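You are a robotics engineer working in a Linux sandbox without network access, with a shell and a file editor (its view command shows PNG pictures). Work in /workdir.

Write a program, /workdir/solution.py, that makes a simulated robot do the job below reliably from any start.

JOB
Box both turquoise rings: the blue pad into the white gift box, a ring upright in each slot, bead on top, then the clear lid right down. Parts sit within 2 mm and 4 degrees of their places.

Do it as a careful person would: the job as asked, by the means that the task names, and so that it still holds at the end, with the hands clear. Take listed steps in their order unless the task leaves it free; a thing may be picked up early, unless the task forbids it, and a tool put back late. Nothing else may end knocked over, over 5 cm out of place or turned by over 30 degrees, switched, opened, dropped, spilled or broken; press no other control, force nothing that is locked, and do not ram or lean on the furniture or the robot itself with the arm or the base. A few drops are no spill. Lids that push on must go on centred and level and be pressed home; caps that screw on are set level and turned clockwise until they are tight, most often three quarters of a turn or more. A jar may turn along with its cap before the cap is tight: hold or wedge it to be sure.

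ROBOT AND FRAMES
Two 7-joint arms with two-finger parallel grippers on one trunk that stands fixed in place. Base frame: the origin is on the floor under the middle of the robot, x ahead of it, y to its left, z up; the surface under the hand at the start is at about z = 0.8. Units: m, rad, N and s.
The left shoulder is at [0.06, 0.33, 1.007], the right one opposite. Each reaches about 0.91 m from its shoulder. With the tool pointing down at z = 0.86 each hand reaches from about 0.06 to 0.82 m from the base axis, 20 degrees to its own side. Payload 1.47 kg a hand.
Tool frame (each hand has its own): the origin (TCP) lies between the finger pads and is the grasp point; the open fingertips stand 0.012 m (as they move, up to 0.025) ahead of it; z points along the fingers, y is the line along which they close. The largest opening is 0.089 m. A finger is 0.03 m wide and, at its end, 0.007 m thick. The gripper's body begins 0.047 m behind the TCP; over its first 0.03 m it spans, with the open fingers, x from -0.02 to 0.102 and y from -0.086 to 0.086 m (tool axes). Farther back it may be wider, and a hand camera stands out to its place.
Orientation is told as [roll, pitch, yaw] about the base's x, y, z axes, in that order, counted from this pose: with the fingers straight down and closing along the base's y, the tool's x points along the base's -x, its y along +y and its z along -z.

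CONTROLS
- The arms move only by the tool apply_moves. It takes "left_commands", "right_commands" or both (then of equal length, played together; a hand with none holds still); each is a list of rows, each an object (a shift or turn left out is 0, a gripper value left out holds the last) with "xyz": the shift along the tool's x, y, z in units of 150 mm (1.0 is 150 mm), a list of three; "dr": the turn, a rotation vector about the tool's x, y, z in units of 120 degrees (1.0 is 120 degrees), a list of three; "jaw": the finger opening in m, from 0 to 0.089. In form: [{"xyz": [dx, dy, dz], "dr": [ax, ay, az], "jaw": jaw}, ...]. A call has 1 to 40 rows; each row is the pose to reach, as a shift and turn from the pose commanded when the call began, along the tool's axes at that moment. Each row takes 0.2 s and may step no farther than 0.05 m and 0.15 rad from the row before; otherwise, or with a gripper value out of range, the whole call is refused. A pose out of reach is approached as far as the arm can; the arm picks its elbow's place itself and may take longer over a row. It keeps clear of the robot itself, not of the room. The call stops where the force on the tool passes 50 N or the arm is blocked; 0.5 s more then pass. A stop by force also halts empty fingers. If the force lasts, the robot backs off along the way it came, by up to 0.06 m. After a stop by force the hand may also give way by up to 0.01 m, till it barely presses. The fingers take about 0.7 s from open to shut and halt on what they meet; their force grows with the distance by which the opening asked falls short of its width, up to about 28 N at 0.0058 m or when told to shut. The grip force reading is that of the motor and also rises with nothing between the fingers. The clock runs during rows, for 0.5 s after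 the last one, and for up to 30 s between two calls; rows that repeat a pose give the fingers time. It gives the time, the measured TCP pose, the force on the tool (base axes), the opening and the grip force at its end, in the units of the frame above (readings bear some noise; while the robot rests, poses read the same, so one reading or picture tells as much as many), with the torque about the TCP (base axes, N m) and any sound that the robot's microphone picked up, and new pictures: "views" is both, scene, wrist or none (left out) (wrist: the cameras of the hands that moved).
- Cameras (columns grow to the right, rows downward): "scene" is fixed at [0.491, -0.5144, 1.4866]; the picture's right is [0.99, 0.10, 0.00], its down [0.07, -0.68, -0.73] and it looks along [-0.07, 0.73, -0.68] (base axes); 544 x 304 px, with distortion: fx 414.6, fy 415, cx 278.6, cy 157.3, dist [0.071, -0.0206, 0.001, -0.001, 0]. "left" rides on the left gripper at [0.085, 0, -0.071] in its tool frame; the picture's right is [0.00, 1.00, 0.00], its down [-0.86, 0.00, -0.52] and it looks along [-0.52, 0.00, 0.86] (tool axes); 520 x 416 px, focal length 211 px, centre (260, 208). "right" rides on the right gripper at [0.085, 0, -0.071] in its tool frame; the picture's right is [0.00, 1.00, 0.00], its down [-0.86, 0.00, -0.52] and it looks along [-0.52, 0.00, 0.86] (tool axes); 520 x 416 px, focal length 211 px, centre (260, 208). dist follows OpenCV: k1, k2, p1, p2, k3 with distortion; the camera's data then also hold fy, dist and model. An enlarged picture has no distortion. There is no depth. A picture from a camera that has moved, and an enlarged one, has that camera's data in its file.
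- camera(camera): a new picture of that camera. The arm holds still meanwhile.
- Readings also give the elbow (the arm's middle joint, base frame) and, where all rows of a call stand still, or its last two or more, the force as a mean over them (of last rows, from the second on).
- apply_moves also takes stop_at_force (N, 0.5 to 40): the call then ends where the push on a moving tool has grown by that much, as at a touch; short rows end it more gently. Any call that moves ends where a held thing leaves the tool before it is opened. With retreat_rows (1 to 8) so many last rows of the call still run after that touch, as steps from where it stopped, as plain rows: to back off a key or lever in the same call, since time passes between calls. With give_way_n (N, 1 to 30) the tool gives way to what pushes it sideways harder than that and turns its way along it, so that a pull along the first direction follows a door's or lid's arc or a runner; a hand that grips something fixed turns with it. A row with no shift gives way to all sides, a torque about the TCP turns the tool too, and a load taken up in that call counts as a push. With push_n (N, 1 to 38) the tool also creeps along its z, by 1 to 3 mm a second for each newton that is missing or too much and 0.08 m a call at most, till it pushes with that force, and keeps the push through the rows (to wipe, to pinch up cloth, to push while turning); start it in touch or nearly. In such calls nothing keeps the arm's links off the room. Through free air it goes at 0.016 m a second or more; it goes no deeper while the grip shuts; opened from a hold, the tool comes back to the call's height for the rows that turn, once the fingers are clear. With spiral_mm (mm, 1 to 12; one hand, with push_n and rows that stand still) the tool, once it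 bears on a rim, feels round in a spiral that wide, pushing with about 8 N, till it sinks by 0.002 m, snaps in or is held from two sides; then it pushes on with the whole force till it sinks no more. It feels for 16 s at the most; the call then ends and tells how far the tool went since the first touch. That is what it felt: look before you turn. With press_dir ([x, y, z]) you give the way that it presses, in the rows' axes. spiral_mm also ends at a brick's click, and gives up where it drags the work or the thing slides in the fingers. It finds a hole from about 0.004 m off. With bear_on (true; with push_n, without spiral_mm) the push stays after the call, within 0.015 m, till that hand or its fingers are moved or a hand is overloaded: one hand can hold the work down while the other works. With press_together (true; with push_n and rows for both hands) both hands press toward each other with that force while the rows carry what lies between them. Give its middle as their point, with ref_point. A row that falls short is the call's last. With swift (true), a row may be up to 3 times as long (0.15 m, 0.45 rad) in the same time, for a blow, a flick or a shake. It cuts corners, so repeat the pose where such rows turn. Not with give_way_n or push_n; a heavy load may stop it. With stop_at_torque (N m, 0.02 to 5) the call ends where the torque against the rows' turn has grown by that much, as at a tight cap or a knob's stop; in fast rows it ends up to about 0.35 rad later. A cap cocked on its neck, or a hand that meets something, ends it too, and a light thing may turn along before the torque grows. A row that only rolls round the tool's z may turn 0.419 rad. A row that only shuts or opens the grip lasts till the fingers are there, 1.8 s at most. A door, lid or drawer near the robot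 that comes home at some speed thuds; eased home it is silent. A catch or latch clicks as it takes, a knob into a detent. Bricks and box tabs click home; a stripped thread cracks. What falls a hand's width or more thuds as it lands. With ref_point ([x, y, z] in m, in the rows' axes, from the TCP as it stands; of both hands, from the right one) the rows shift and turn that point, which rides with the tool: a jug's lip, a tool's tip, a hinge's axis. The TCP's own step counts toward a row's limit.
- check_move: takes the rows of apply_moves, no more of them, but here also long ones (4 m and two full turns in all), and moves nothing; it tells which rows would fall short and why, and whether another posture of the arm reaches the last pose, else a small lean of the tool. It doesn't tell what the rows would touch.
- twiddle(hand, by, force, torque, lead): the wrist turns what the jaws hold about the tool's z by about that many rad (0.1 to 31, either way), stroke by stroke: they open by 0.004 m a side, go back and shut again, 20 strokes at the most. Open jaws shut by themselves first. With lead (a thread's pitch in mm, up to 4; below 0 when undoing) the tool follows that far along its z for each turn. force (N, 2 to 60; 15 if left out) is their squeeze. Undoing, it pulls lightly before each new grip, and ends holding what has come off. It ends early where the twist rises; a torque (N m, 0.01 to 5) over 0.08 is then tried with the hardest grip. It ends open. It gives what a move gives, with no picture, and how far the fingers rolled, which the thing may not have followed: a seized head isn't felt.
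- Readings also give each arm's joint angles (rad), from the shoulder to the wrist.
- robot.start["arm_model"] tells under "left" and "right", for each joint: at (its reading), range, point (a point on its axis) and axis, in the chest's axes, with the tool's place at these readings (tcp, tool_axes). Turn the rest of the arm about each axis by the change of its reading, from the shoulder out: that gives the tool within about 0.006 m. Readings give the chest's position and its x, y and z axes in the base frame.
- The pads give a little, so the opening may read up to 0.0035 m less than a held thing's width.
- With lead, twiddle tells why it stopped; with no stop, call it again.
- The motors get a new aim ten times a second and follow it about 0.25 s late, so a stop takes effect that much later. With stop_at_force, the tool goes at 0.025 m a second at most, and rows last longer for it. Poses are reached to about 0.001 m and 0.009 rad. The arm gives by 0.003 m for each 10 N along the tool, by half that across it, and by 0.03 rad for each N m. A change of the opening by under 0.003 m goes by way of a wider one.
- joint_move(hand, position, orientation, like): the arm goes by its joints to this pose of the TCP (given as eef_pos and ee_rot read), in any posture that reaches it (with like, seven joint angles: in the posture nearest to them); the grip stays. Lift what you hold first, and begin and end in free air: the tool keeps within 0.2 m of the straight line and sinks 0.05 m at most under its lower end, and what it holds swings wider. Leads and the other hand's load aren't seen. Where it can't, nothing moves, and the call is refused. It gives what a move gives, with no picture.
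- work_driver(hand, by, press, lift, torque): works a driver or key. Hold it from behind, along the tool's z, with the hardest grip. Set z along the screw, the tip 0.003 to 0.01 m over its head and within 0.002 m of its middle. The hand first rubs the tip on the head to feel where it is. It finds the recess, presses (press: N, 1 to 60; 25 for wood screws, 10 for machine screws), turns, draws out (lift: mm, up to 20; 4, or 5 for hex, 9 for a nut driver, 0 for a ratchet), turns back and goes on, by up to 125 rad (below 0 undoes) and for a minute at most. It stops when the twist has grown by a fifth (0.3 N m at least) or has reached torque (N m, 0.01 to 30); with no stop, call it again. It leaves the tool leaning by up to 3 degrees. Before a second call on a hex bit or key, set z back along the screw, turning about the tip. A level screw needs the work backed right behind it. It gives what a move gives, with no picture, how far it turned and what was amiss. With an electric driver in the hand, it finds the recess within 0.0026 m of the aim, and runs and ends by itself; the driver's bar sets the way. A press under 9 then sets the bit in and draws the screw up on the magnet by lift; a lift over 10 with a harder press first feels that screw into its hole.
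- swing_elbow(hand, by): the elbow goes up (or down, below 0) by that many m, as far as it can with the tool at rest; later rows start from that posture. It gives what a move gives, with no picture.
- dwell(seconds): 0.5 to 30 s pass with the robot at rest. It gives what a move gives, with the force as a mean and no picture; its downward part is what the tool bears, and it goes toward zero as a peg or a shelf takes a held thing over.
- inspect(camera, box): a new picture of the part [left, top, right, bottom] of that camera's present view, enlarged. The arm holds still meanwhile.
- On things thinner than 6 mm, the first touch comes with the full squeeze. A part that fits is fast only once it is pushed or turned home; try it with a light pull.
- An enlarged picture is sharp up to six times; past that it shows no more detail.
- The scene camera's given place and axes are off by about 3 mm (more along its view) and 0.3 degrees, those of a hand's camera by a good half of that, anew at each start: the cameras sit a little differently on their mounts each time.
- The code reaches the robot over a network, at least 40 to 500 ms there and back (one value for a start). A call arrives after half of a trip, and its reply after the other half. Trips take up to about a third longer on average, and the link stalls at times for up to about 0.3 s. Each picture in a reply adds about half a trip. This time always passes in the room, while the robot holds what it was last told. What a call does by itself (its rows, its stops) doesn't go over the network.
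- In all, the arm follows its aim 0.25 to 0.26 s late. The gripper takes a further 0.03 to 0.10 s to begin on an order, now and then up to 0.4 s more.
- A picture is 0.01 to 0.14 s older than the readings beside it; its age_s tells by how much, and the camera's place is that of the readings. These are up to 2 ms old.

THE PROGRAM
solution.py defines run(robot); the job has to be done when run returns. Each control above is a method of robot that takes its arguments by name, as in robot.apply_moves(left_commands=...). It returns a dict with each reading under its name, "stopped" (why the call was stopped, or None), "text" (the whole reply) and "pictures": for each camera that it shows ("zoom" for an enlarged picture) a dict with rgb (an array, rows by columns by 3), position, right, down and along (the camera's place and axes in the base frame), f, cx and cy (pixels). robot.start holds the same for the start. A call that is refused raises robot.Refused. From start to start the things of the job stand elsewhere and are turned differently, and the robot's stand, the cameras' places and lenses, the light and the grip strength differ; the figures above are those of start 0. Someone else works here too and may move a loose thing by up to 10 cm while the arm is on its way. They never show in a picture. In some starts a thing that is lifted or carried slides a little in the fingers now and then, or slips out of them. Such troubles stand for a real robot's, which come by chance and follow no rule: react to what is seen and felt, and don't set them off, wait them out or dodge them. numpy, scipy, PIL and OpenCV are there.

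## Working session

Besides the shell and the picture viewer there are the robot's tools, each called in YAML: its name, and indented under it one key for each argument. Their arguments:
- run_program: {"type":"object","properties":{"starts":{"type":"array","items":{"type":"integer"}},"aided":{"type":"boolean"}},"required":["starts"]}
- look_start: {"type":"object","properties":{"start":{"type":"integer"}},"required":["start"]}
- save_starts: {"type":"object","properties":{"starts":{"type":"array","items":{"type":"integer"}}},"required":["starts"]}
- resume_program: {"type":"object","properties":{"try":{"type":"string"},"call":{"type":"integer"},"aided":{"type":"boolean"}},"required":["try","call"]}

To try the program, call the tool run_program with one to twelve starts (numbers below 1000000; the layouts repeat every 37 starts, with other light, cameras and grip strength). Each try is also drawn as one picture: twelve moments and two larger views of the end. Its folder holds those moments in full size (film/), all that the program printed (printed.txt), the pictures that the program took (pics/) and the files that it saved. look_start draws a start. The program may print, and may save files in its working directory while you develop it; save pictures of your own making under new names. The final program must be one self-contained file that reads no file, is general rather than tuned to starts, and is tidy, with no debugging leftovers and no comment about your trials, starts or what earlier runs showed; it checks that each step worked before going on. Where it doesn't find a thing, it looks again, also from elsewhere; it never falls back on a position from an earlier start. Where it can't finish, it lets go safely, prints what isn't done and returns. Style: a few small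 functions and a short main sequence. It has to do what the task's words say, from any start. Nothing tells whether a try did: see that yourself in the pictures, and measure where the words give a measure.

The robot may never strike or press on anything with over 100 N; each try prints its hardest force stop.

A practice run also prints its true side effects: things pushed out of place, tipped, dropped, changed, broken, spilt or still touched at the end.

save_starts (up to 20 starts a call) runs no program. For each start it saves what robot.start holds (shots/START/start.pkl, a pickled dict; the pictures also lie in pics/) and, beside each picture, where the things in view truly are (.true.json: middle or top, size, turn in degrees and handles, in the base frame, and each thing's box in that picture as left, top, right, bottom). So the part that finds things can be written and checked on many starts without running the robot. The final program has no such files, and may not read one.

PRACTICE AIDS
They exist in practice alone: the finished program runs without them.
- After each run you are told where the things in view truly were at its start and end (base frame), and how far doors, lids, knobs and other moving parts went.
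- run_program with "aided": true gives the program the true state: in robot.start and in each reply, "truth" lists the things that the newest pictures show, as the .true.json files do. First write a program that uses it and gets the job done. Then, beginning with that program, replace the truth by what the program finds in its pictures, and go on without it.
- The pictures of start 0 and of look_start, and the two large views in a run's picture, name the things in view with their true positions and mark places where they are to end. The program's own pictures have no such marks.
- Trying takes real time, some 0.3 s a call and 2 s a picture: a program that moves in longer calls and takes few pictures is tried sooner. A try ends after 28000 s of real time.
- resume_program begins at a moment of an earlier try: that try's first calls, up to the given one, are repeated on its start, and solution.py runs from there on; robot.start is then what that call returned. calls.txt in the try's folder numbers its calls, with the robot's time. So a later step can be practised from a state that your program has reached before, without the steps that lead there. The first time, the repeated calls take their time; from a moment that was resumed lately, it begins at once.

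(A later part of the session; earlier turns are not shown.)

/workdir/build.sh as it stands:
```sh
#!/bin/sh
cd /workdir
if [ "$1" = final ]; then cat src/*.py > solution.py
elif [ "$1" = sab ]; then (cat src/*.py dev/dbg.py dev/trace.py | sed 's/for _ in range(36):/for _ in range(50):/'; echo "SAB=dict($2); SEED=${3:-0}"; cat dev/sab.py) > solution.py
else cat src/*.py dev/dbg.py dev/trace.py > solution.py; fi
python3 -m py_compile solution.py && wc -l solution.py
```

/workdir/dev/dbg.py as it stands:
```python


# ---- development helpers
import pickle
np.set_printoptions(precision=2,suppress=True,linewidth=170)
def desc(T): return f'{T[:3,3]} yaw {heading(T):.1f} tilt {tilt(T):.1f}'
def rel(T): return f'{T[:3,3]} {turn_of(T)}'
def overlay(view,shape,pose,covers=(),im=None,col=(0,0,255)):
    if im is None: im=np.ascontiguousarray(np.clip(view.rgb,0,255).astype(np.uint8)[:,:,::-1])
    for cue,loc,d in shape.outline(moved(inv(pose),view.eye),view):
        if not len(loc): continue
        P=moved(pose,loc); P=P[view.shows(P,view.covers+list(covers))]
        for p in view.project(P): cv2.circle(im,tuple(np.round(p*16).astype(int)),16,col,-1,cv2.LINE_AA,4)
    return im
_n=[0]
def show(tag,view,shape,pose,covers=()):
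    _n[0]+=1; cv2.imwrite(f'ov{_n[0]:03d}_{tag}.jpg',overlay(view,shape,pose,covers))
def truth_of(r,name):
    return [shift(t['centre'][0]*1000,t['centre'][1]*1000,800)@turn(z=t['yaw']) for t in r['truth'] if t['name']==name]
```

run_program:
  starts: [739,740,741,742,743,744,745,746,747,748,749,750]

```text
start 739: the program ran to its end; ended at 527 s after 314 calls; force stops 0; side effects: none; picture: runs/048_start739/film.png
truly, at the start (base frame, m): gift box middle [0.657, 0.086, 0.809], turned 75.0 degrees; slotted pad middle [0.633, 0.165, 0.81], turned 171.0 degrees; turquoise ring middle [0.56, -0.049, 0.813], turned -64.0 degrees; turquoise ring middle [0.524, -0.021, 0.813], turned 155.0 degrees; clear lid middle [0.707, -0.006, 0.817], turned 14.0 degrees; ring holder middle [0.52, 0.083, 0.809], turned -90.0 degrees; drying cloth middle [0.601, 0.353, 0.801]; side nippers middle [0.526, -0.294, 0.806], turned 92.0 degrees; side nippers handle middle [0.564, -0.299, 0.806], turned to 25.0 degrees (shut 25.0, open 0.0); lamp shade middle [0.667, -0.393, 1.149], turned to 0.0 degrees (shut -40.0, open 40.0)
truly, at the end (base frame, m): gift box middle [0.656, 0.086, 0.809], turned 75.0 degrees; slotted pad middle [0.655, 0.085, 0.814], turned 75.0 degrees; turquoise ring middle [0.665, 0.083, 0.826], turned -105.0 degrees; turquoise ring middle [0.645, 0.088, 0.826], turned -105.0 degrees; clear lid middle [0.656, 0.086, 0.829], turned -15.0 degrees; side nippers middle [0.526, -0.294, 0.806], turned 92.0 degrees; side nippers handle middle [0.564, -0.299, 0.806], turned to 25.0 degrees (shut 25.0, open 0.0); lamp shade middle [0.667, -0.393, 1.149], turned to 0.0 degrees (shut -40.0, open 40.0); drying cloth middle [0.601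, 0.353, 0.801]; ring holder middle [0.52, 0.083, 0.809], turned -90.0 degrees; crimping pliers middle [0.598, -0.488, 0.805], turned 10.0 degrees; crimping pliers handle middle [0.596, -0.518, 0.805], turned to 15.8 degrees (shut 16.0, open 0.0); round-nose pliers handle middle [0.724, -0.3, 0.806], turned to 18.3 degrees (shut 18.0, open 0.0); flat-nose pliers middle [0.739, -0.382, 0.805], turned -6.0 degrees
truly, parts that move: side nippers handle turns from 25 (shut) to 0 (open) degrees: 25 at the start, 25 to 25 on the way, 25 at the end; lamp shade turns from -40 (shut) to 40 (open) degrees: 0 at the start, 0 to 0 on the way, 0 at the end; round-nose pliers handle turns from 18 (shut) to 0 (open) degrees: 18.3 at the start, 18.3 to 18.3 on the way, 18.3 at the end; crimping pliers handle turns from 16 (shut) to 0 (open) degrees: 15.8 at the start, 15.8 to 15.8 on the way, 15.8 at the end; flat-nose pliers handle turns from 13 (shut) to 0 (open) degrees: 13.4 at the start, 13.4 to 13.4 on the way, 13.4 at the end
[527] Both rings are boxed.

start 740: the program ran to its end; ended at 454 s after 293 calls; force stops 0; side effects: none; picture: runs/048_start740/film.png
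truly, at the start (base frame, m): gift box middle [0.605, 0.083, 0.809], turned 157.0 degrees; slotted pad middle [0.649, 0.195, 0.81], turned 29.0 degrees; turquoise ring middle [0.509, -0.081, 0.813], turned 36.0 degrees; turquoise ring middle [0.481, 0.007, 0.813], turned -51.0 degrees; clear lid middle [0.648, -0.022, 0.817], turned 7.0 degrees; side nippers middle [0.476, -0.294, 0.806], turned 92.0 degrees; side nippers handle middle [0.514, -0.299, 0.806], turned to 25.0 degrees (shut 25.0, open 0.0); ring holder middle [0.47, 0.083, 0.809], turned -90.0 degrees; lamp shade middle [0.617, -0.393, 1.149], turned to 0.0 degrees (shut -40.0, open 40.0); round-nose pliers handle middle [0.674, -0.3, 0.806], turned to 18.3 degrees (shut 18.0, open 0.0); round-nose pliers middle [0.704, -0.274, 0.805], turned -32.0 degrees; flat-nose pliers middle [0.689, -0.382, 0.805], turned -6.0 degrees; drying cloth middle [0.551, 0.353, 0.801]; silver wire spool middle [0.811, -0.172, 0.828], turned -90.0 degrees; flat-nose pliers handle middle [0.676, -0.413, 0.806], turned to 13.4 degrees (shut 13.0, open 0.0); crimping pliers middle [0.548, -0.488, 0.805], turned 10.0 degrees
truly, at the end (base frame, m): gift box middle [0.605, 0.082, 0.809], turned 158.0 degrees; slotted pad middle [0.605, 0.082, 0.814], turned 68.0 degrees; turquoise ring middle [0.615, 0.077, 0.826], turned 70.0 degrees; turquoise ring middle [0.595, 0.085, 0.826], turned -112.0 degrees; clear lid middle [0.605, 0.081, 0.829], turned -22.0 degrees; side nippers middle [0.476, -0.294, 0.806], turned 92.0 degrees; side nippers handle middle [0.514, -0.299, 0.806], turned to 25.0 degrees (shut 25.0, open 0.0); lamp shade middle [0.617, -0.393, 1.149], turned to 0.0 degrees (shut -40.0, open 40.0); drying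 cloth middle [0.551, 0.353, 0.801]; ring holder middle [0.47, 0.083, 0.809], turned -90.0 degrees; crimping pliers middle [0.548, -0.488, 0.805], turned 10.0 degrees; crimping pliers handle middle [0.546, -0.518, 0.805], turned to 15.8 degrees (shut 16.0, open 0.0); round-nose pliers handle middle [0.674, -0.3, 0.806], turned to 18.3 degrees (shut 18.0, open 0.0); flat-nose pliers middle [0.689, -0.382, 0.805], turned -6.0 degrees; flat-nose pliers handle middle [0.676, -0.413, 0.806], turned to 13.4 degrees (shut 13.0, open 0.0); round-nose pliers middle [0.704, -0.274, 0.805], turned -32.0 degrees
truly, parts that move: side nippers handle turns from 25 (shut) to 0 (open) degrees: 25 at the start, 25 to 25 on the way, 25 at the end; lamp shade turns from -40 (shut) to 40 (open) degrees: 0 at the start, 0 to 0 on the way, 0 at the end; round-nose pliers handle turns from 18 (shut) to 0 (open) degrees: 18.3 at the start, 18.3 to 18.3 on the way, 18.3 at the end; flat-nose pliers handle turns from 13 (shut) to 0 (open) degrees: 13.4 at the start, 13.4 to 13.4 on the way, 13.4 at the end; crimping pliers handle turns from 16 (shut) to 0 (open) degrees: 15.8 at the start, 15.8 to 15.8 on the way, 15.8 at the end; upper lamp arm turns from -25 (shut) to 30 (open) degrees: -0.1 at the start, -0.1 to -0.1 on the way, -0.1 at the end
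[454] Both rings are boxed.

start 741: the program ran to its end; ended at 360 s after 222 calls; force stops 0; side effects: none; picture: runs/048_start741/film.png
truly, at the start (base frame, m): gift box middle [0.617, 0.17, 0.809], turned 133.0 degrees; slotted pad middle [0.456, 0.195, 0.81], turned -93.0 degrees; turquoise ring middle [0.4, 0.018, 0.813], turned 169.0 degrees; turquoise ring middle [0.592, 0.041, 0.813], turned 1.0 degrees; clear lid middle [0.494, -0.029, 0.817], turned -55.0 degrees; ring holder middle [0.47, 0.083, 0.809], turned -90.0 degrees; drying cloth middle [0.551, 0.353, 0.801]; lamp shade middle [0.617, -0.393, 1.149], turned to 0.0 degrees (shut -40.0, open 40.0); side nippers middle [0.476, -0.294, 0.806], turned 92.0 degrees; side nippers handle middle [0.514, -0.299, 0.806], turned to 25.0 degrees (shut 25.0, open 0.0)
truly, at the end (base frame, m): gift box middle [0.619, 0.17, 0.809], turned 132.0 degrees; slotted pad middle [0.62, 0.169, 0.814], turned -138.0 degrees; turquoise ring middle [0.613, 0.177, 0.826], turned -138.0 degrees; turquoise ring middle [0.627, 0.162, 0.826], turned 42.0 degrees; clear lid middle [0.62, 0.17, 0.829], turned -48.0 degrees; side nippers middle [0.476, -0.294, 0.806], turned 92.0 degrees; side nippers handle middle [0.514, -0.299, 0.806], turned to 25.0 degrees (shut 25.0, open 0.0); drying cloth middle [0.551, 0.353, 0.801]; ring holder middle [0.47, 0.083, 0.809], turned -90.0 degrees; crimping pliers middle [0.548, -0.488, 0.805], turned 10.0 degrees; crimping pliers handle middle [0.546, -0.518, 0.805], turned to 15.8 degrees (shut 16.0, open 0.0); round-nose pliers handle middle [0.674, -0.3, 0.806], turned to 18.3 degrees (shut 18.0, open 0.0); flat-nose pliers middle [0.689,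 -0.382, 0.805], turned -6.0 degrees; flat-nose pliers handle middle [0.676, -0.413, 0.806], turned to 13.4 degrees (shut 13.0, open 0.0); round-nose pliers middle [0.704, -0.274, 0.805], turned -32.0 degrees; nylon-jaw pliers middle [0.692, -0.455, 0.806], turned 7.0 degrees
truly, parts that move: lamp shade turns from -40 (shut) to 40 (open) degrees: 0 at the start, 0 to 0 on the way, 0 at the end; side nippers handle turns from 25 (shut) to 0 (open) degrees: 25 at the start, 25 to 25 on the way, 25 at the end; round-nose pliers handle turns from 18 (shut) to 0 (open) degrees: 18.3 at the start, 18.3 to 18.3 on the way, 18.3 at the end; crimping pliers handle turns from 16 (shut) to 0 (open) degrees: 15.8 at the start, 15.8 to 15.8 on the way, 15.8 at the end; flat-nose pliers handle turns from 13 (shut) to 0 (open) degrees: 13.4 at the start, 13.4 to 13.4 on the way, 13.4 at the end
[360] Both rings are boxed.

start 742: the program ran to its end; ended at 323 s after 231 calls; force stops 0; side effects: none; picture: runs/048_start742/film.png
truly, at the start (base frame, m): gift box middle [0.609, -0.031, 0.809], turned 61.0 degrees; slotted pad middle [0.53, 0.074, 0.81], turned -101.0 degrees; turquoise ring middle [0.433, -0.117, 0.813], turned 62.0 degrees; turquoise ring middle [0.47, -0.057, 0.813], turned 18.0 degrees; clear lid middle [0.533, -0.144, 0.817], turned -166.0 degrees; ring holder middle [0.47, -0.017, 0.809], turned -90.0 degrees; side nippers middle [0.476, -0.394, 0.806], turned 92.0 degrees; side nippers handle middle [0.514, -0.399, 0.806], turned to 25.0 degrees (shut 25.0, open 0.0); drying cloth middle [0.551, 0.253, 0.801]; round-nose pliers middle [0.704, -0.374, 0.805], turned -32.0 degrees; round-nose pliers handle middle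 [0.674, -0.4, 0.806], turned to 18.3 degrees (shut 18.0, open 0.0)
truly, at the end (base frame, m): gift box middle [0.61, -0.032, 0.809], turned 60.0 degrees; slotted pad middle [0.609, -0.032, 0.814], turned -120.0 degrees; turquoise ring middle [0.619, -0.037, 0.826], turned 60.0 degrees; turquoise ring middle [0.601, -0.026, 0.826], turned 60.0 degrees; clear lid middle [0.61, -0.031, 0.829], turned -120.0 degrees; side nippers middle [0.476, -0.394, 0.806], turned 92.0 degrees; side nippers handle middle [0.514, -0.399, 0.806], turned to 25.0 degrees (shut 25.0, open 0.0); drying cloth middle [0.551, 0.253, 0.801]; ring holder middle [0.47, -0.017, 0.809], turned -90.0 degrees; round-nose pliers handle middle [0.674, -0.4, 0.806], turned to 18.3 degrees (shut 18.0, open 0.0); round-nose pliers middle [0.704, -0.374, 0.805], turned -32.0 degrees; flat-nose pliers middle [0.689, -0.482, 0.805], turned -6.0 degrees; crimping pliers handle middle [0.546, -0.618, 0.805], turned to 15.8 degrees (shut 16.0, open 0.0)
truly, parts that move: side nippers handle turns from 25 (shut) to 0 (open) degrees: 25 at the start, 25 to 25 on the way, 25 at the end; round-nose pliers handle turns from 18 (shut) to 0 (open) degrees: 18.3 at the start, 18.3 to 18.3 on the way, 18.3 at the end; crimping pliers handle turns from 16 (shut) to 0 (open) degrees: 15.8 at the start, 15.8 to 15.8 on the way, 15.8 at the end
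[323] Both rings are boxed.

start 743: the program ran to its end; ended at 591 s after 360 calls; force stops 0; side effects: none; picture: runs/048_start743/film.png
truly, at the start (base frame, m): gift box middle [0.567, -0.106, 0.809], turned 166.0 degrees; slotted pad middle [0.57, 0.019, 0.81], turned 88.0 degrees; turquoise ring middle [0.432, -0.249, 0.813], turned 167.0 degrees; turquoise ring middle [0.505, -0.146, 0.813], turned 138.0 degrees; clear lid middle [0.52, -0.257, 0.817], turned -95.0 degrees; lamp shade middle [0.617, -0.543, 1.149], turned to 0.0 degrees (shut -40.0, open 40.0); drying cloth middle [0.551, 0.203, 0.801]; side nippers middle [0.476, -0.444, 0.806], turned 92.0 degrees; ring holder middle [0.47, -0.067, 0.809], turned -90.0 degrees; side nippers handle middle [0.514, -0.449, 0.806], turned to 25.0 degrees (shut 25.0, open 0.0)
truly, at the end (base frame, m): gift box middle [0.569, -0.106, 0.809], turned 163.0 degrees; slotted pad middle [0.569, -0.107, 0.814], turned 73.0 degrees; turquoise ring middle [0.558, -0.104, 0.826], turned 74.0 degrees; turquoise ring middle [0.579, -0.11, 0.826], turned 73.0 degrees; clear lid middle [0.569, -0.106, 0.829], turned -107.0 degrees; side nippers middle [0.476, -0.444, 0.806], turned 92.0 degrees; side nippers handle middle [0.514, -0.449, 0.806], turned to 25.0 degrees (shut 25.0, open 0.0); drying cloth middle [0.551, 0.203, 0.801]; ring holder middle [0.47, -0.067, 0.809], turned -90.0 degrees; lamp shade middle [0.617, -0.543, 1.149], turned to 0.0 degrees (shut -40.0, open 40.0); round-nose pliers handle middle [0.674, -0.45, 0.806], turned to 18.3 degrees (shut 18.0, open 0.0); round-nose pliers middle [0.704, -0.424, 0.805], turned -32.0 degrees
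truly, parts that move: lamp shade turns from -40 (shut) to 40 (open) degrees: 0 at the start, 0 to 0 on the way, 0 at the end; side nippers handle turns from 25 (shut) to 0 (open) degrees: 25 at the start, 25 to 25 on the way, 25 at the end; round-nose pliers handle turns from 18 (shut) to 0 (open) degrees: 18.3 at the start, 18.3 to 18.3 on the way, 18.3 at the end
[430] Trouble: the second ring would not go into its place
[591] Both rings are boxed.

start 744: the program ran to its end; ended at 314 s after 230 calls; force stops 0; side effects: none; picture: runs/048_start744/film.png
truly, at the start (base frame, m): gift box middle [0.586, -0.13, 0.809], turned -3.0 degrees; slotted pad middle [0.668, -0.01, 0.81], turned -120.0 degrees; turquoise ring middle [0.451, 0.063, 0.813], turned -49.0 degrees; turquoise ring middle [0.545, -0.027, 0.82], turned -97.0 degrees; clear lid middle [0.465, -0.104, 0.817], turned -131.0 degrees; ring holder middle [0.525, -0.024, 0.809], turned -97.0 degrees; side nippers middle [0.476, -0.394, 0.806], turned 92.0 degrees; drying cloth middle [0.551, 0.253, 0.801]; side nippers handle middle [0.514, -0.399, 0.806], turned to 25.0 degrees (shut 25.0, open 0.0); lamp shade middle [0.617, -0.493, 1.149], turned to 0.0 degrees (shut -40.0, open 40.0)
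truly, at the end (base frame, m): gift box middle [0.589, -0.13, 0.809], turned -2.0 degrees; slotted pad middle [0.59, -0.13, 0.814], turned -92.0 degrees; turquoise ring middle [0.58, -0.13, 0.826], turned -92.0 degrees; turquoise ring middle [0.6, -0.129, 0.826], turned -91.0 degrees; clear lid middle [0.589, -0.13, 0.829], turned 178.0 degrees; side nippers middle [0.476, -0.394, 0.806], turned 92.0 degrees; side nippers handle middle [0.514, -0.399, 0.806], turned to 25.0 degrees (shut 25.0, open 0.0); drying cloth middle [0.551, 0.253, 0.801]; lamp shade middle [0.617, -0.493, 1.149], turned to 0.0 degrees (shut -40.0, open 40.0); ring holder middle [0.524, -0.024, 0.809], turned -97.0 degrees; round-nose pliers handle middle [0.674, -0.4, 0.806], turned to 18.3 degrees (shut 18.0, open 0.0); crimping pliers middle [0.548, -0.588, 0.805], turned 10.0 degrees; round-nose pliers middle [0.704, -0.374, 0.805], turned -32.0 degrees; flat-nose pliers middle [0.689, -0.482, 0.805], turned -6.0 degrees; crimping pliers handle middle [0.546, -0.618, 0.805], turned to 15.8 degrees (shut 16.0, open 0.0)
truly, parts that move: side nippers handle turns from 25 (shut) to 0 (open) degrees: 25 at the start, 25 to 25 on the way, 25 at the end; lamp shade turns from -40 (shut) to 40 (open) degrees: 0 at the start, 0 to 0 on the way, 0 at the end; round-nose pliers handle turns from 18 (shut) to 0 (open) degrees: 18.3 at the start, 18.3 to 18.3 on the way, 18.3 at the end; crimping pliers handle turns from 16 (shut) to 0 (open) degrees: 15.8 at the start, 15.8 to 15.8 on the way, 15.8 at the end
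[314] Both rings are boxed.

start 745: the program ran to its end; ended at 837 s after 569 calls; force stops 0; side effects: none; picture: runs/048_start745/film.png
truly, at the start (base frame, m): gift box middle [0.667, 0.033, 0.809], turned 179.0 degrees; slotted pad middle [0.452, 0.058, 0.81], turned 99.0 degrees; turquoise ring middle [0.416, -0.106, 0.813], turned -130.0 degrees; turquoise ring middle [0.513, -0.006, 0.813], turned 175.0 degrees; clear lid middle [0.449, -0.176, 0.817], turned 169.0 degrees; drying cloth middle [0.551, 0.253, 0.801]; ring holder middle [0.496, -0.027, 0.809], turned -100.0 degrees; side nippers middle [0.476, -0.394, 0.806], turned 92.0 degrees; side nippers handle middle [0.514, -0.399, 0.806], turned to 25.0 degrees (shut 25.0, open 0.0); round-nose pliers middle [0.704, -0.374, 0.805], turned -32.0 degrees; buffing block middle [0.796, -0.114, 0.824]
truly, at the end (base frame, m): gift box middle [0.668, 0.036, 0.809], turned 180.0 degrees; slotted pad middle [0.668, 0.036, 0.814], turned 0.0 degrees; turquoise ring middle [0.669, 0.046, 0.826], turned 180.0 degrees; turquoise ring middle [0.668, 0.026, 0.826], turned 180.0 degrees; clear lid middle [0.668, 0.036, 0.829], turned 90.0 degrees; side nippers middle [0.476, -0.394, 0.806], turned 92.0 degrees; side nippers handle middle [0.514, -0.399, 0.806], turned to 25.0 degrees (shut 25.0, open 0.0); drying cloth middle [0.551, 0.253, 0.801]; ring holder middle [0.497, -0.023, 0.809], turned -101.0 degrees; round-nose pliers handle middle [0.674, -0.4, 0.806], turned to 18.3 degrees (shut 18.0, open 0.0); round-nose pliers middle [0.704, -0.374, 0.805], turned -32.0 degrees; flat-nose pliers middle [0.689, -0.482, 0.805], turned -6.0 degrees; crimping pliers handle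 middle [0.546, -0.618, 0.805], turned to 15.8 degrees (shut 16.0, open 0.0)
truly, parts that move: side nippers handle turns from 25 (shut) to 0 (open) degrees: 25 at the start, 25 to 25 on the way, 25 at the end; round-nose pliers handle turns from 18 (shut) to 0 (open) degrees: 18.3 at the start, 18.3 to 18.3 on the way, 18.3 at the end; flat-nose pliers handle turns from 13 (shut) to 0 (open) degrees: 13.4 at the start, 13.4 to 13.4 on the way, 13.4 at the end; crimping pliers handle turns from 16 (shut) to 0 (open) degrees: 15.8 at the start, 15.8 to 15.8 on the way, 15.8 at the end
[169] Trouble: the first ring has slipped out of the fingers
[425] Trouble: the first ring has slipped
[599] Trouble: the first ring has slipped out of the fingers
[837] Both rings are boxed.

start 746: the program ran to its end; ended at 363 s after 251 calls; force stops 0; side effects: none; picture: runs/048_start746/film.png
truly, at the start (base frame, m): gift box middle [0.695, 0.063, 0.809], turned -24.0 degrees; slotted pad middle [0.591, 0.129, 0.81], turned -13.0 degrees; turquoise ring middle [0.51, -0.098, 0.813], turned -24.0 degrees; turquoise ring middle [0.585, -0.034, 0.813], turned -78.0 degrees; clear lid middle [0.696, -0.083, 0.817], turned 175.0 degrees; side nippers middle [0.526, -0.344, 0.806], turned 92.0 degrees; side nippers handle middle [0.564, -0.349, 0.806], turned to 25.0 degrees (shut 25.0, open 0.0); ring holder middle [0.52, 0.033, 0.809], turned -90.0 degrees; drying cloth middle [0.601, 0.303, 0.801]; lamp shade middle [0.667, -0.443, 1.149], turned to 0.0 degrees (shut -40.0, open 40.0); round-nose pliers handle middle [0.724, -0.35, 0.806], turned to 18.3 degrees (shut 18.0, open 0.0); round-nose pliers middle [0.754, -0.324, 0.805], turned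 -32.0 degrees
truly, at the end (base frame, m): gift box middle [0.697, 0.065, 0.809], turned -24.0 degrees; slotted pad middle [0.698, 0.065, 0.814], turned -24.0 degrees; turquoise ring middle [0.694, 0.055, 0.826], turned -24.0 degrees; turquoise ring middle [0.703, 0.075, 0.826], turned -24.0 degrees; clear lid middle [0.697, 0.065, 0.829], turned 156.0 degrees; side nippers middle [0.526, -0.344, 0.806], turned 92.0 degrees; side nippers handle middle [0.564, -0.349, 0.806], turned to 25.0 degrees (shut 25.0, open 0.0); drying cloth middle [0.601, 0.303, 0.801]; lamp shade middle [0.667, -0.443, 1.149], turned to 0.0 degrees (shut -40.0, open 40.0); ring holder middle [0.52, 0.033, 0.809], turned -90.0 degrees; crimping pliers middle [0.598, -0.538, 0.805], turned 10.0 degrees; crimping pliers handle middle [0.596, -0.568, 0.805], turned to 15.8 degrees (shut 16.0, open 0.0); round-nose pliers handle middle [0.724, -0.35, 0.806], turned to 18.3 degrees (shut 18.0, open 0.0)
truly, parts that move: side nippers handle turns from 25 (shut) to 0 (open) degrees: 25 at the start, 25 to 25 on the way, 25 at the end; lamp shade turns from -40 (shut) to 40 (open) degrees: 0 at the start, 0 to 0 on the way, 0 at the end; round-nose pliers handle turns from 18 (shut) to 0 (open) degrees: 18.3 at the start, 18.3 to 18.3 on the way, 18.3 at the end; crimping pliers handle turns from 16 (shut) to 0 (open) degrees: 15.8 at the start, 15.8 to 15.8 on the way, 15.8 at the end
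[363] Both rings are boxed.

start 747: the program ran to its end; ended at 390 s after 240 calls; force stops 0; side effects: none; picture: runs/048_start747/film.png
truly, at the start (base frame, m): gift box middle [0.612, 0.043, 0.809], turned 78.0 degrees; slotted pad middle [0.488, 0.0, 0.81], turned -112.0 degrees; turquoise ring middle [0.416, -0.017, 0.813], turned 129.0 degrees; turquoise ring middle [0.583, -0.034, 0.813], turned 26.0 degrees; clear lid middle [0.564, -0.165, 0.817], turned 143.0 degrees; ring holder middle [0.47, -0.067, 0.809], turned -90.0 degrees; side nippers middle [0.476, -0.444, 0.806], turned 92.0 degrees; side nippers handle middle [0.514, -0.449, 0.806], turned to 25.0 degrees (shut 25.0, open 0.0); drying cloth middle [0.551, 0.203, 0.801]; lamp shade middle [0.617, -0.543, 1.149], turned to 0.0 degrees (shut -40.0, open 40.0); round-nose pliers middle [0.704, -0.424, 0.805], turned -32.0 degrees; buffing block middle [0.796, -0.164, 0.824]; round-nose pliers handle middle [0.674, -0.45, 0.806], turned to 18.3 degrees (shut 18.0, open 0.0)
truly, at the end (base frame, m): gift box middle [0.615, 0.042, 0.809], turned 79.0 degrees; slotted pad middle [0.615, 0.042, 0.814], turned -101.0 degrees; turquoise ring middle [0.605, 0.044, 0.826], turned 78.0 degrees; turquoise ring middle [0.625, 0.04, 0.826], turned 80.0 degrees; clear lid middle [0.615, 0.042, 0.829], turned 169.0 degrees; side nippers middle [0.476, -0.444, 0.806], turned 92.0 degrees; side nippers handle middle [0.514, -0.449, 0.806], turned to 25.0 degrees (shut 25.0, open 0.0); drying cloth middle [0.551, 0.203, 0.801]; ring holder middle [0.47, -0.067, 0.809], turned -90.0 degrees; lamp shade middle [0.617, -0.543, 1.149], turned to 0.0 degrees (shut -40.0,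 open 40.0); round-nose pliers handle middle [0.674, -0.45, 0.806], turned to 18.3 degrees (shut 18.0, open 0.0); round-nose pliers middle [0.704, -0.424, 0.805], turned -32.0 degrees
truly, parts that move: side nippers handle turns from 25 (shut) to 0 (open) degrees: 25 at the start, 25 to 25 on the way, 25 at the end; lamp shade turns from -40 (shut) to 40 (open) degrees: 0 at the start, 0 to 0 on the way, 0 at the end; round-nose pliers handle turns from 18 (shut) to 0 (open) degrees: 18.3 at the start, 18.3 to 18.3 on the way, 18.3 at the end
[390] Both rings are boxed.

start 748: the program ran to its end; ended at 359 s after 220 calls; force stops 0; side effects: none; picture: runs/048_start748/film.png
truly, at the start (base frame, m): gift box middle [0.59, -0.028, 0.809], turned -54.0 degrees; slotted pad middle [0.515, 0.17, 0.81], turned -101.0 degrees; turquoise ring middle [0.52, 0.089, 0.82], turned -115.0 degrees; turquoise ring middle [0.631, 0.197, 0.813], turned -103.0 degrees; clear lid middle [0.717, -0.011, 0.817], turned -136.0 degrees; ring holder middle [0.539, 0.08, 0.809], turned -115.0 degrees; drying cloth middle [0.601, 0.353, 0.801]; side nippers middle [0.526, -0.294, 0.806], turned 92.0 degrees; lamp shade middle [0.667, -0.393, 1.149], turned to 0.0 degrees (shut -40.0, open 40.0); side nippers handle middle [0.564, -0.299, 0.806], turned to 25.0 degrees (shut 25.0, open 0.0)
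truly, at the end (base frame, m): gift box middle [0.591, -0.028, 0.809], turned -55.0 degrees; slotted pad middle [0.592, -0.029, 0.814], turned -145.0 degrees; turquoise ring middle [0.597, -0.037, 0.826], turned -145.0 degrees; turquoise ring middle [0.586, -0.02, 0.826], turned -145.0 degrees; clear lid middle [0.591, -0.028, 0.829], turned -55.0 degrees; side nippers middle [0.526, -0.294, 0.806], turned 92.0 degrees; side nippers handle middle [0.564, -0.299, 0.806], turned to 25.0 degrees (shut 25.0, open 0.0); lamp shade middle [0.667, -0.393, 1.149], turned to 0.0 degrees (shut -40.0, open 40.0); drying cloth middle [0.601, 0.353, 0.801]; ring holder middle [0.539, 0.08, 0.809], turned -115.0 degrees; crimping pliers middle [0.598, -0.488, 0.805], turned 10.0 degrees; crimping pliers handle middle [0.596, -0.518, 0.805], turned to 15.8 degrees (shut 16.0, open 0.0); round-nose pliers handle middle [0.724, -0.3, 0.806], turned to 18.3 degrees (shut 18.0, open 0.0); flat-nose pliers middle [0.739, -0.382, 0.805], turned -6.0 degrees
truly, parts that move: lamp shade turns from -40 (shut) to 40 (open) degrees: 0 at the start, 0 to 0 on the way, 0 at the end; side nippers handle turns from 25 (shut) to 0 (open) degrees: 25 at the start, 25 to 25 on the way, 25 at the end; round-nose pliers handle turns from 18 (shut) to 0 (open) degrees: 18.3 at the start, 18.3 to 18.3 on the way, 18.3 at the end; crimping pliers handle turns from 16 (shut) to 0 (open) degrees: 15.8 at the start, 15.8 to 15.8 on the way, 15.8 at the end
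[359] Both rings are boxed.

start 749: the program ran to its end; ended at 788 s after 519 calls; force stops 0; side effects: none; picture: runs/048_start749/film.png
truly, at the start (base frame, m): gift box middle [0.584, -0.171, 0.809], turned -68.0 degrees; slotted pad middle [0.655, -0.012, 0.81], turned 12.0 degrees; turquoise ring middle [0.424, -0.16, 0.804], turned -4.0 degrees; turquoise ring middle [0.495, -0.093, 0.82], turned -109.0 degrees; clear lid middle [0.543, -0.281, 0.817], turned 112.0 degrees; side nippers middle [0.477, -0.494, 0.806], turned 92.0 degrees; side nippers handle middle [0.514, -0.499, 0.806], turned to 25.0 degrees (shut 25.0, open 0.0); lamp shade middle [0.617, -0.593, 1.149], turned to 0.0 degrees (shut -40.0, open 40.0); ring holder middle [0.475, -0.086, 0.809], turned -109.0 degrees; drying cloth middle [0.551, 0.153, 0.801]; round-nose pliers handle middle [0.674, -0.499, 0.806], turned to 18.3 degrees (shut 18.0, open 0.0); round-nose pliers middle [0.704, -0.474, 0.805], turned -32.0 degrees; flat-nose pliers middle [0.689, -0.582, 0.805], turned -6.0 degrees; crimping pliers middle [0.548, -0.688, 0.805], turned 10.0 degrees; flat-nose pliers handle middle [0.676, -0.613, 0.806], turned to 13.4 degrees (shut 13.0, open 0.0); crimping pliers handle middle [0.547, -0.717, 0.805], turned to 15.8 degrees (shut 16.0, open 0.0)
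truly, at the end (base frame, m): gift box middle [0.589, -0.166, 0.809], turned -67.0 degrees; slotted pad middle [0.589, -0.166, 0.814], turned -68.0 degrees; turquoise ring middle [0.579, -0.171, 0.826], turned -69.0 degrees; turquoise ring middle [0.598, -0.162, 0.826], turned -69.0 degrees; clear lid middle [0.589, -0.166, 0.829], turned 113.0 degrees; side nippers middle [0.477, -0.494, 0.806], turned 92.0 degrees; ring holder middle [0.475, -0.085, 0.809], turned -111.0 degrees; drying cloth middle [0.551, 0.153, 0.801]; side nippers handle middle [0.514, -0.499, 0.806], turned to 25.0 degrees (shut 25.0, open 0.0); lamp shade middle [0.617, -0.593, 1.149], turned to 0.0 degrees (shut -40.0, open 40.0); round-nose pliers handle middle [0.674, -0.499, 0.806], turned to 18.3 degrees (shut 18.0, open 0.0); round-nose pliers middle [0.704, -0.474, 0.805], turned -32.0 degrees
truly, parts that move: side nippers handle turns from 25 (shut) to 0 (open) degrees: 25 at the start, 25 to 25 on the way, 25 at the end; lamp shade turns from -40 (shut) to 40 (open) degrees: 0 at the start, 0 to 0 on the way, 0 at the end; round-nose pliers handle turns from 18 (shut) to 0 (open) degrees: 18.3 at the start, 18.3 to 18.3 on the way, 18.3 at the end; flat-nose pliers handle turns from 13 (shut) to 0 (open) degrees: 13.4 at the start, 13.4 to 13.4 on the way, 13.4 at the end; crimping pliers handle turns from 16 (shut) to 0 (open) degrees: 15.8 at the start, 15.8 to 15.8 on the way, 15.8 at the end
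[788] Both rings are boxed.

start 750: the program ran to its end; ended at 408 s after 293 calls; force stops 0; side effects: none; picture: runs/048_start750/film.png
truly, at the start (base frame, m): gift box middle [0.648, -0.158, 0.809], turned -95.0 degrees; slotted pad middle [0.513, 0.037, 0.81], turned 98.0 degrees; turquoise ring middle [0.548, -0.241, 0.813], turned 98.0 degrees; turquoise ring middle [0.608, -0.009, 0.813], turned 132.0 degrees; clear lid middle [0.478, -0.243, 0.817], turned -34.0 degrees; ring holder middle [0.47, -0.067, 0.809], turned -90.0 degrees; side nippers middle [0.476, -0.444, 0.806], turned 92.0 degrees; lamp shade middle [0.617, -0.543, 1.149], turned to 0.0 degrees (shut -40.0, open 40.0); side nippers handle middle [0.514, -0.449, 0.806], turned to 25.0 degrees (shut 25.0, open 0.0)
truly, at the end (base frame, m): gift box middle [0.651, -0.156, 0.809], turned -95.0 degrees; slotted pad middle [0.65, -0.155, 0.814], turned 85.0 degrees; turquoise ring middle [0.64, -0.154, 0.826], turned 85.0 degrees; turquoise ring middle [0.661, -0.156, 0.826], turned 86.0 degrees; clear lid middle [0.651, -0.156, 0.829], turned -5.0 degrees; side nippers middle [0.476, -0.444, 0.806], turned 92.0 degrees; side nippers handle middle [0.514, -0.449, 0.806], turned to 25.0 degrees (shut 25.0, open 0.0); drying cloth middle [0.551, 0.203, 0.801]; ring holder middle [0.47, -0.067, 0.809], turned -90.0 degrees; lamp shade middle [0.617, -0.543, 1.149], turned to 0.0 degrees (shut -40.0, open 40.0); round-nose pliers handle middle [0.674, -0.45, 0.806], turned to 18.3 degrees (shut 18.0, open 0.0); round-nose pliers middle [0.704, -0.424, 0.805], turned -32.0 degrees
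truly, parts that move: lamp shade turns from -40 (shut) to 40 (open) degrees: 0 at the start, 0 to 0 on the way, 0 at the end; side nippers handle turns from 25 (shut) to 0 (open) degrees: 25 at the start, 25 to 25 on the way, 25 at the end; round-nose pliers handle turns from 18 (shut) to 0 (open) degrees: 18.3 at the start, 18.3 to 18.3 on the way, 18.3 at the end
[408] Both rings are boxed.
```

```bash
cd /workdir; ./build.sh final; sh dev/sum2.sh runs/048_*
```

```text
1625 solution.py
== runs/048_start739
[87] pad>box l w45 gc0 l0/0:
[139] first>pad l w11 gc0 l0/0: s1.8
[249] second>pad l w11 gc0 l0/0:
[452] lid>box l w58 gc0 l0/0: [527] Both rings are boxed.
== runs/048_start740
[95] pad>box l w45 gc0 l0/0:
[151] first>pad l w11 gc0 l0/0:
[204] second>pad l w11 gc0 l0/0: s2.7 NS(-0.2 0.3 0.3|0 -0 -4)
[273] second>pad l w15 gc19 l0/0: s1.8
[393] lid>box l w58 gc0 l0/0: s6.3 [454] Both rings are boxed.
== runs/048_start741
[88] pad>box l w45 gc0 l0/0:
[136] first>pad l w11 gc0 l0/0: s1.6
[190] second>pad l w11 gc0 l0/0:
[289] lid>box l w58 gc0 l0/0: s2.6 [360] Both rings are boxed.
== runs/048_start742
[87] pad>box l w45 gc0 l0/0:
[130] first>pad l w11 gc3 l0/0: s2.2
[193] second>pad r w11 gc0 l0/0: s2.3
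[262] lid>box r w58 gc0 l0/0: s6.4 [323] Both rings are boxed.
== runs/048_start743
[121] pad>box r w45 gc0 l0/0:
[171] first>pad r w11 gc0 l0/0: s2.0
[226] second>pad r w11 gc0 l0/0: s3.5 NS(0.2 -0.3 0.6|4 6 6)
[299] second>pad r w15 gc19 l6/0: s13.2 s10.8 s15.0 s11.8 s13.2 s13.7 [430]ring would not go into its place;
[515] lid>box r w58 gc0 l0/0: s1.6 [591] Both rings are boxed.
== runs/048_start744
[80] pad>box r w45 gc0 l4/3: s3.8
[130] first>pad r w11 gc0 l0/0: s2.8
[182] second>pad r w11 gc0 l0/0: s2.6
[253] lid>box r w58 gc0 l0/0: s1.9 [314] Both rings are boxed.
== runs/048_start745
[77] pad>box l w45 gc0 l4/3:
[144] first>pad r w11 gc41 l3/17: DROP [169]g has slipped out of the fingers;
[239] second>pad l w11 gc0 l5/4:
[291] first>None l w19.6 gc16 l0/0: s1.9
[338] first>ring holder l w15 gc23 l51/30:
[402] first>pad l w11 gc0 l5/4: hand(0.0 0.0 0.0|-0 -0 -0 q0.22) [425]the first ring has slipped; NS(2.8 -0.4 -6.7|-75 -29 22)
[484] first>None r w19.6 gc16 l7/0: s1.8
[562] first>ring holder l w15 gc23 l51/30: DROP [599]g has slipped out of the fingers;
[667] first>pad r w15 gc27 l36/45:
[763] lid>box l w58 gc0 l3/3: [837] Both rings are boxed.
== runs/048_start746
[76] pad>box l w45 gc0 l4/3:
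[138] first>pad l w11 gc0 l9/9:
[190] second>pad l w11 gc0 l9/9: s3.3
[286] lid>box r w58 gc0 l23/23: s2.3 [363] Both rings are boxed.
== runs/048_start747
[98] pad>box l w45 gc0 l0/0:
[162] first>pad l w11 gc0 l0/0: s2.2
[223] second>pad l w11 gc0 l0/0: s2.9
[316] lid>box r w58 gc0 l3/4: [390] Both rings are boxed.
== runs/048_start748
[97] pad>box l w45 gc0 l0/0:
[145] first>pad l w11 gc0 l0/0:
[198] second>pad l w11 gc0 l0/0: s2.0
[288] lid>box r w58 gc0 l15/15: s5.9 [359] Both rings are boxed.
== runs/048_start749
[5] STOP unwind right
[84] pad>box r w45 gc0 l4/4: s1.3
[148] first>pad r w11 gc0 l0/0: s1.3 NS(0.8 0.5 0.6|0 0 -4)
[202] first>pad r w11 gc0 l0/0: s2.4
[282] second>ring holder l w15 gc23 l51/30: s7.2
[381] second>pad r w11 gc0 l0/0: s2.4 NS(0.4 -0.5 0.8|0 -0 5)
[439] first>pad r w11 gc0 l0/0: hand(-0.9 -1.4 -1.0|-6 -0 -3 q0.96) s1.6 NS(0.5 0.1 0.3|0 -0 4)
[487] first>pad r w11 gc0 l0/0: hand(-0.2 -1.4 0.1|-6 0 -2 q0.92) NS(0.8 -0.1 0.6|0 0 6)
[552] first>pad r w11 gc0 l0/0: hand(-0.3 -1.7 -1.3|-7 -0 -4 q0.95) NS(0.4 -0.2 0.2|0 0 5)
[628] second>pad r w15 gc19 l0/0: s1.6
[715] lid>box r w58 gc0 l0/0: s1.9 [788] Both rings are boxed.
== runs/048_start750
[0] STOP unwind left
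[98] pad>box r w45 gc0 l0/0:
[145] first>pad r w11 gc0 l0/0:
[201] second>pad r w11 gc0 l0/0: s2.8 NS(-0.5 0.1 0.4|-0 0 -4)
[251] first>pad r w11 gc0 l0/0: [274] STOP swing [-4. -0.  2.] hand(-0.1 -0.9 0.0|-4 0 2 q0.88)
[331] lid>box r w58 gc0 l0/0: s7.7 [408] Both rings are boxed.
```

```bash
cd /workdir && ./build.sh final && wc -l solution.py && awk 'length>100' solution.py | wc -l && grep -c -E "truth|pickle|imwrite|open\(" solution.py; python3 -m py_compile solution.py && echo compiled; diff -r src dev/src_048 && echo same_as_048
```

```text
1625 solution.py
1625 solution.py
0
0
compiled
same_as_048
```

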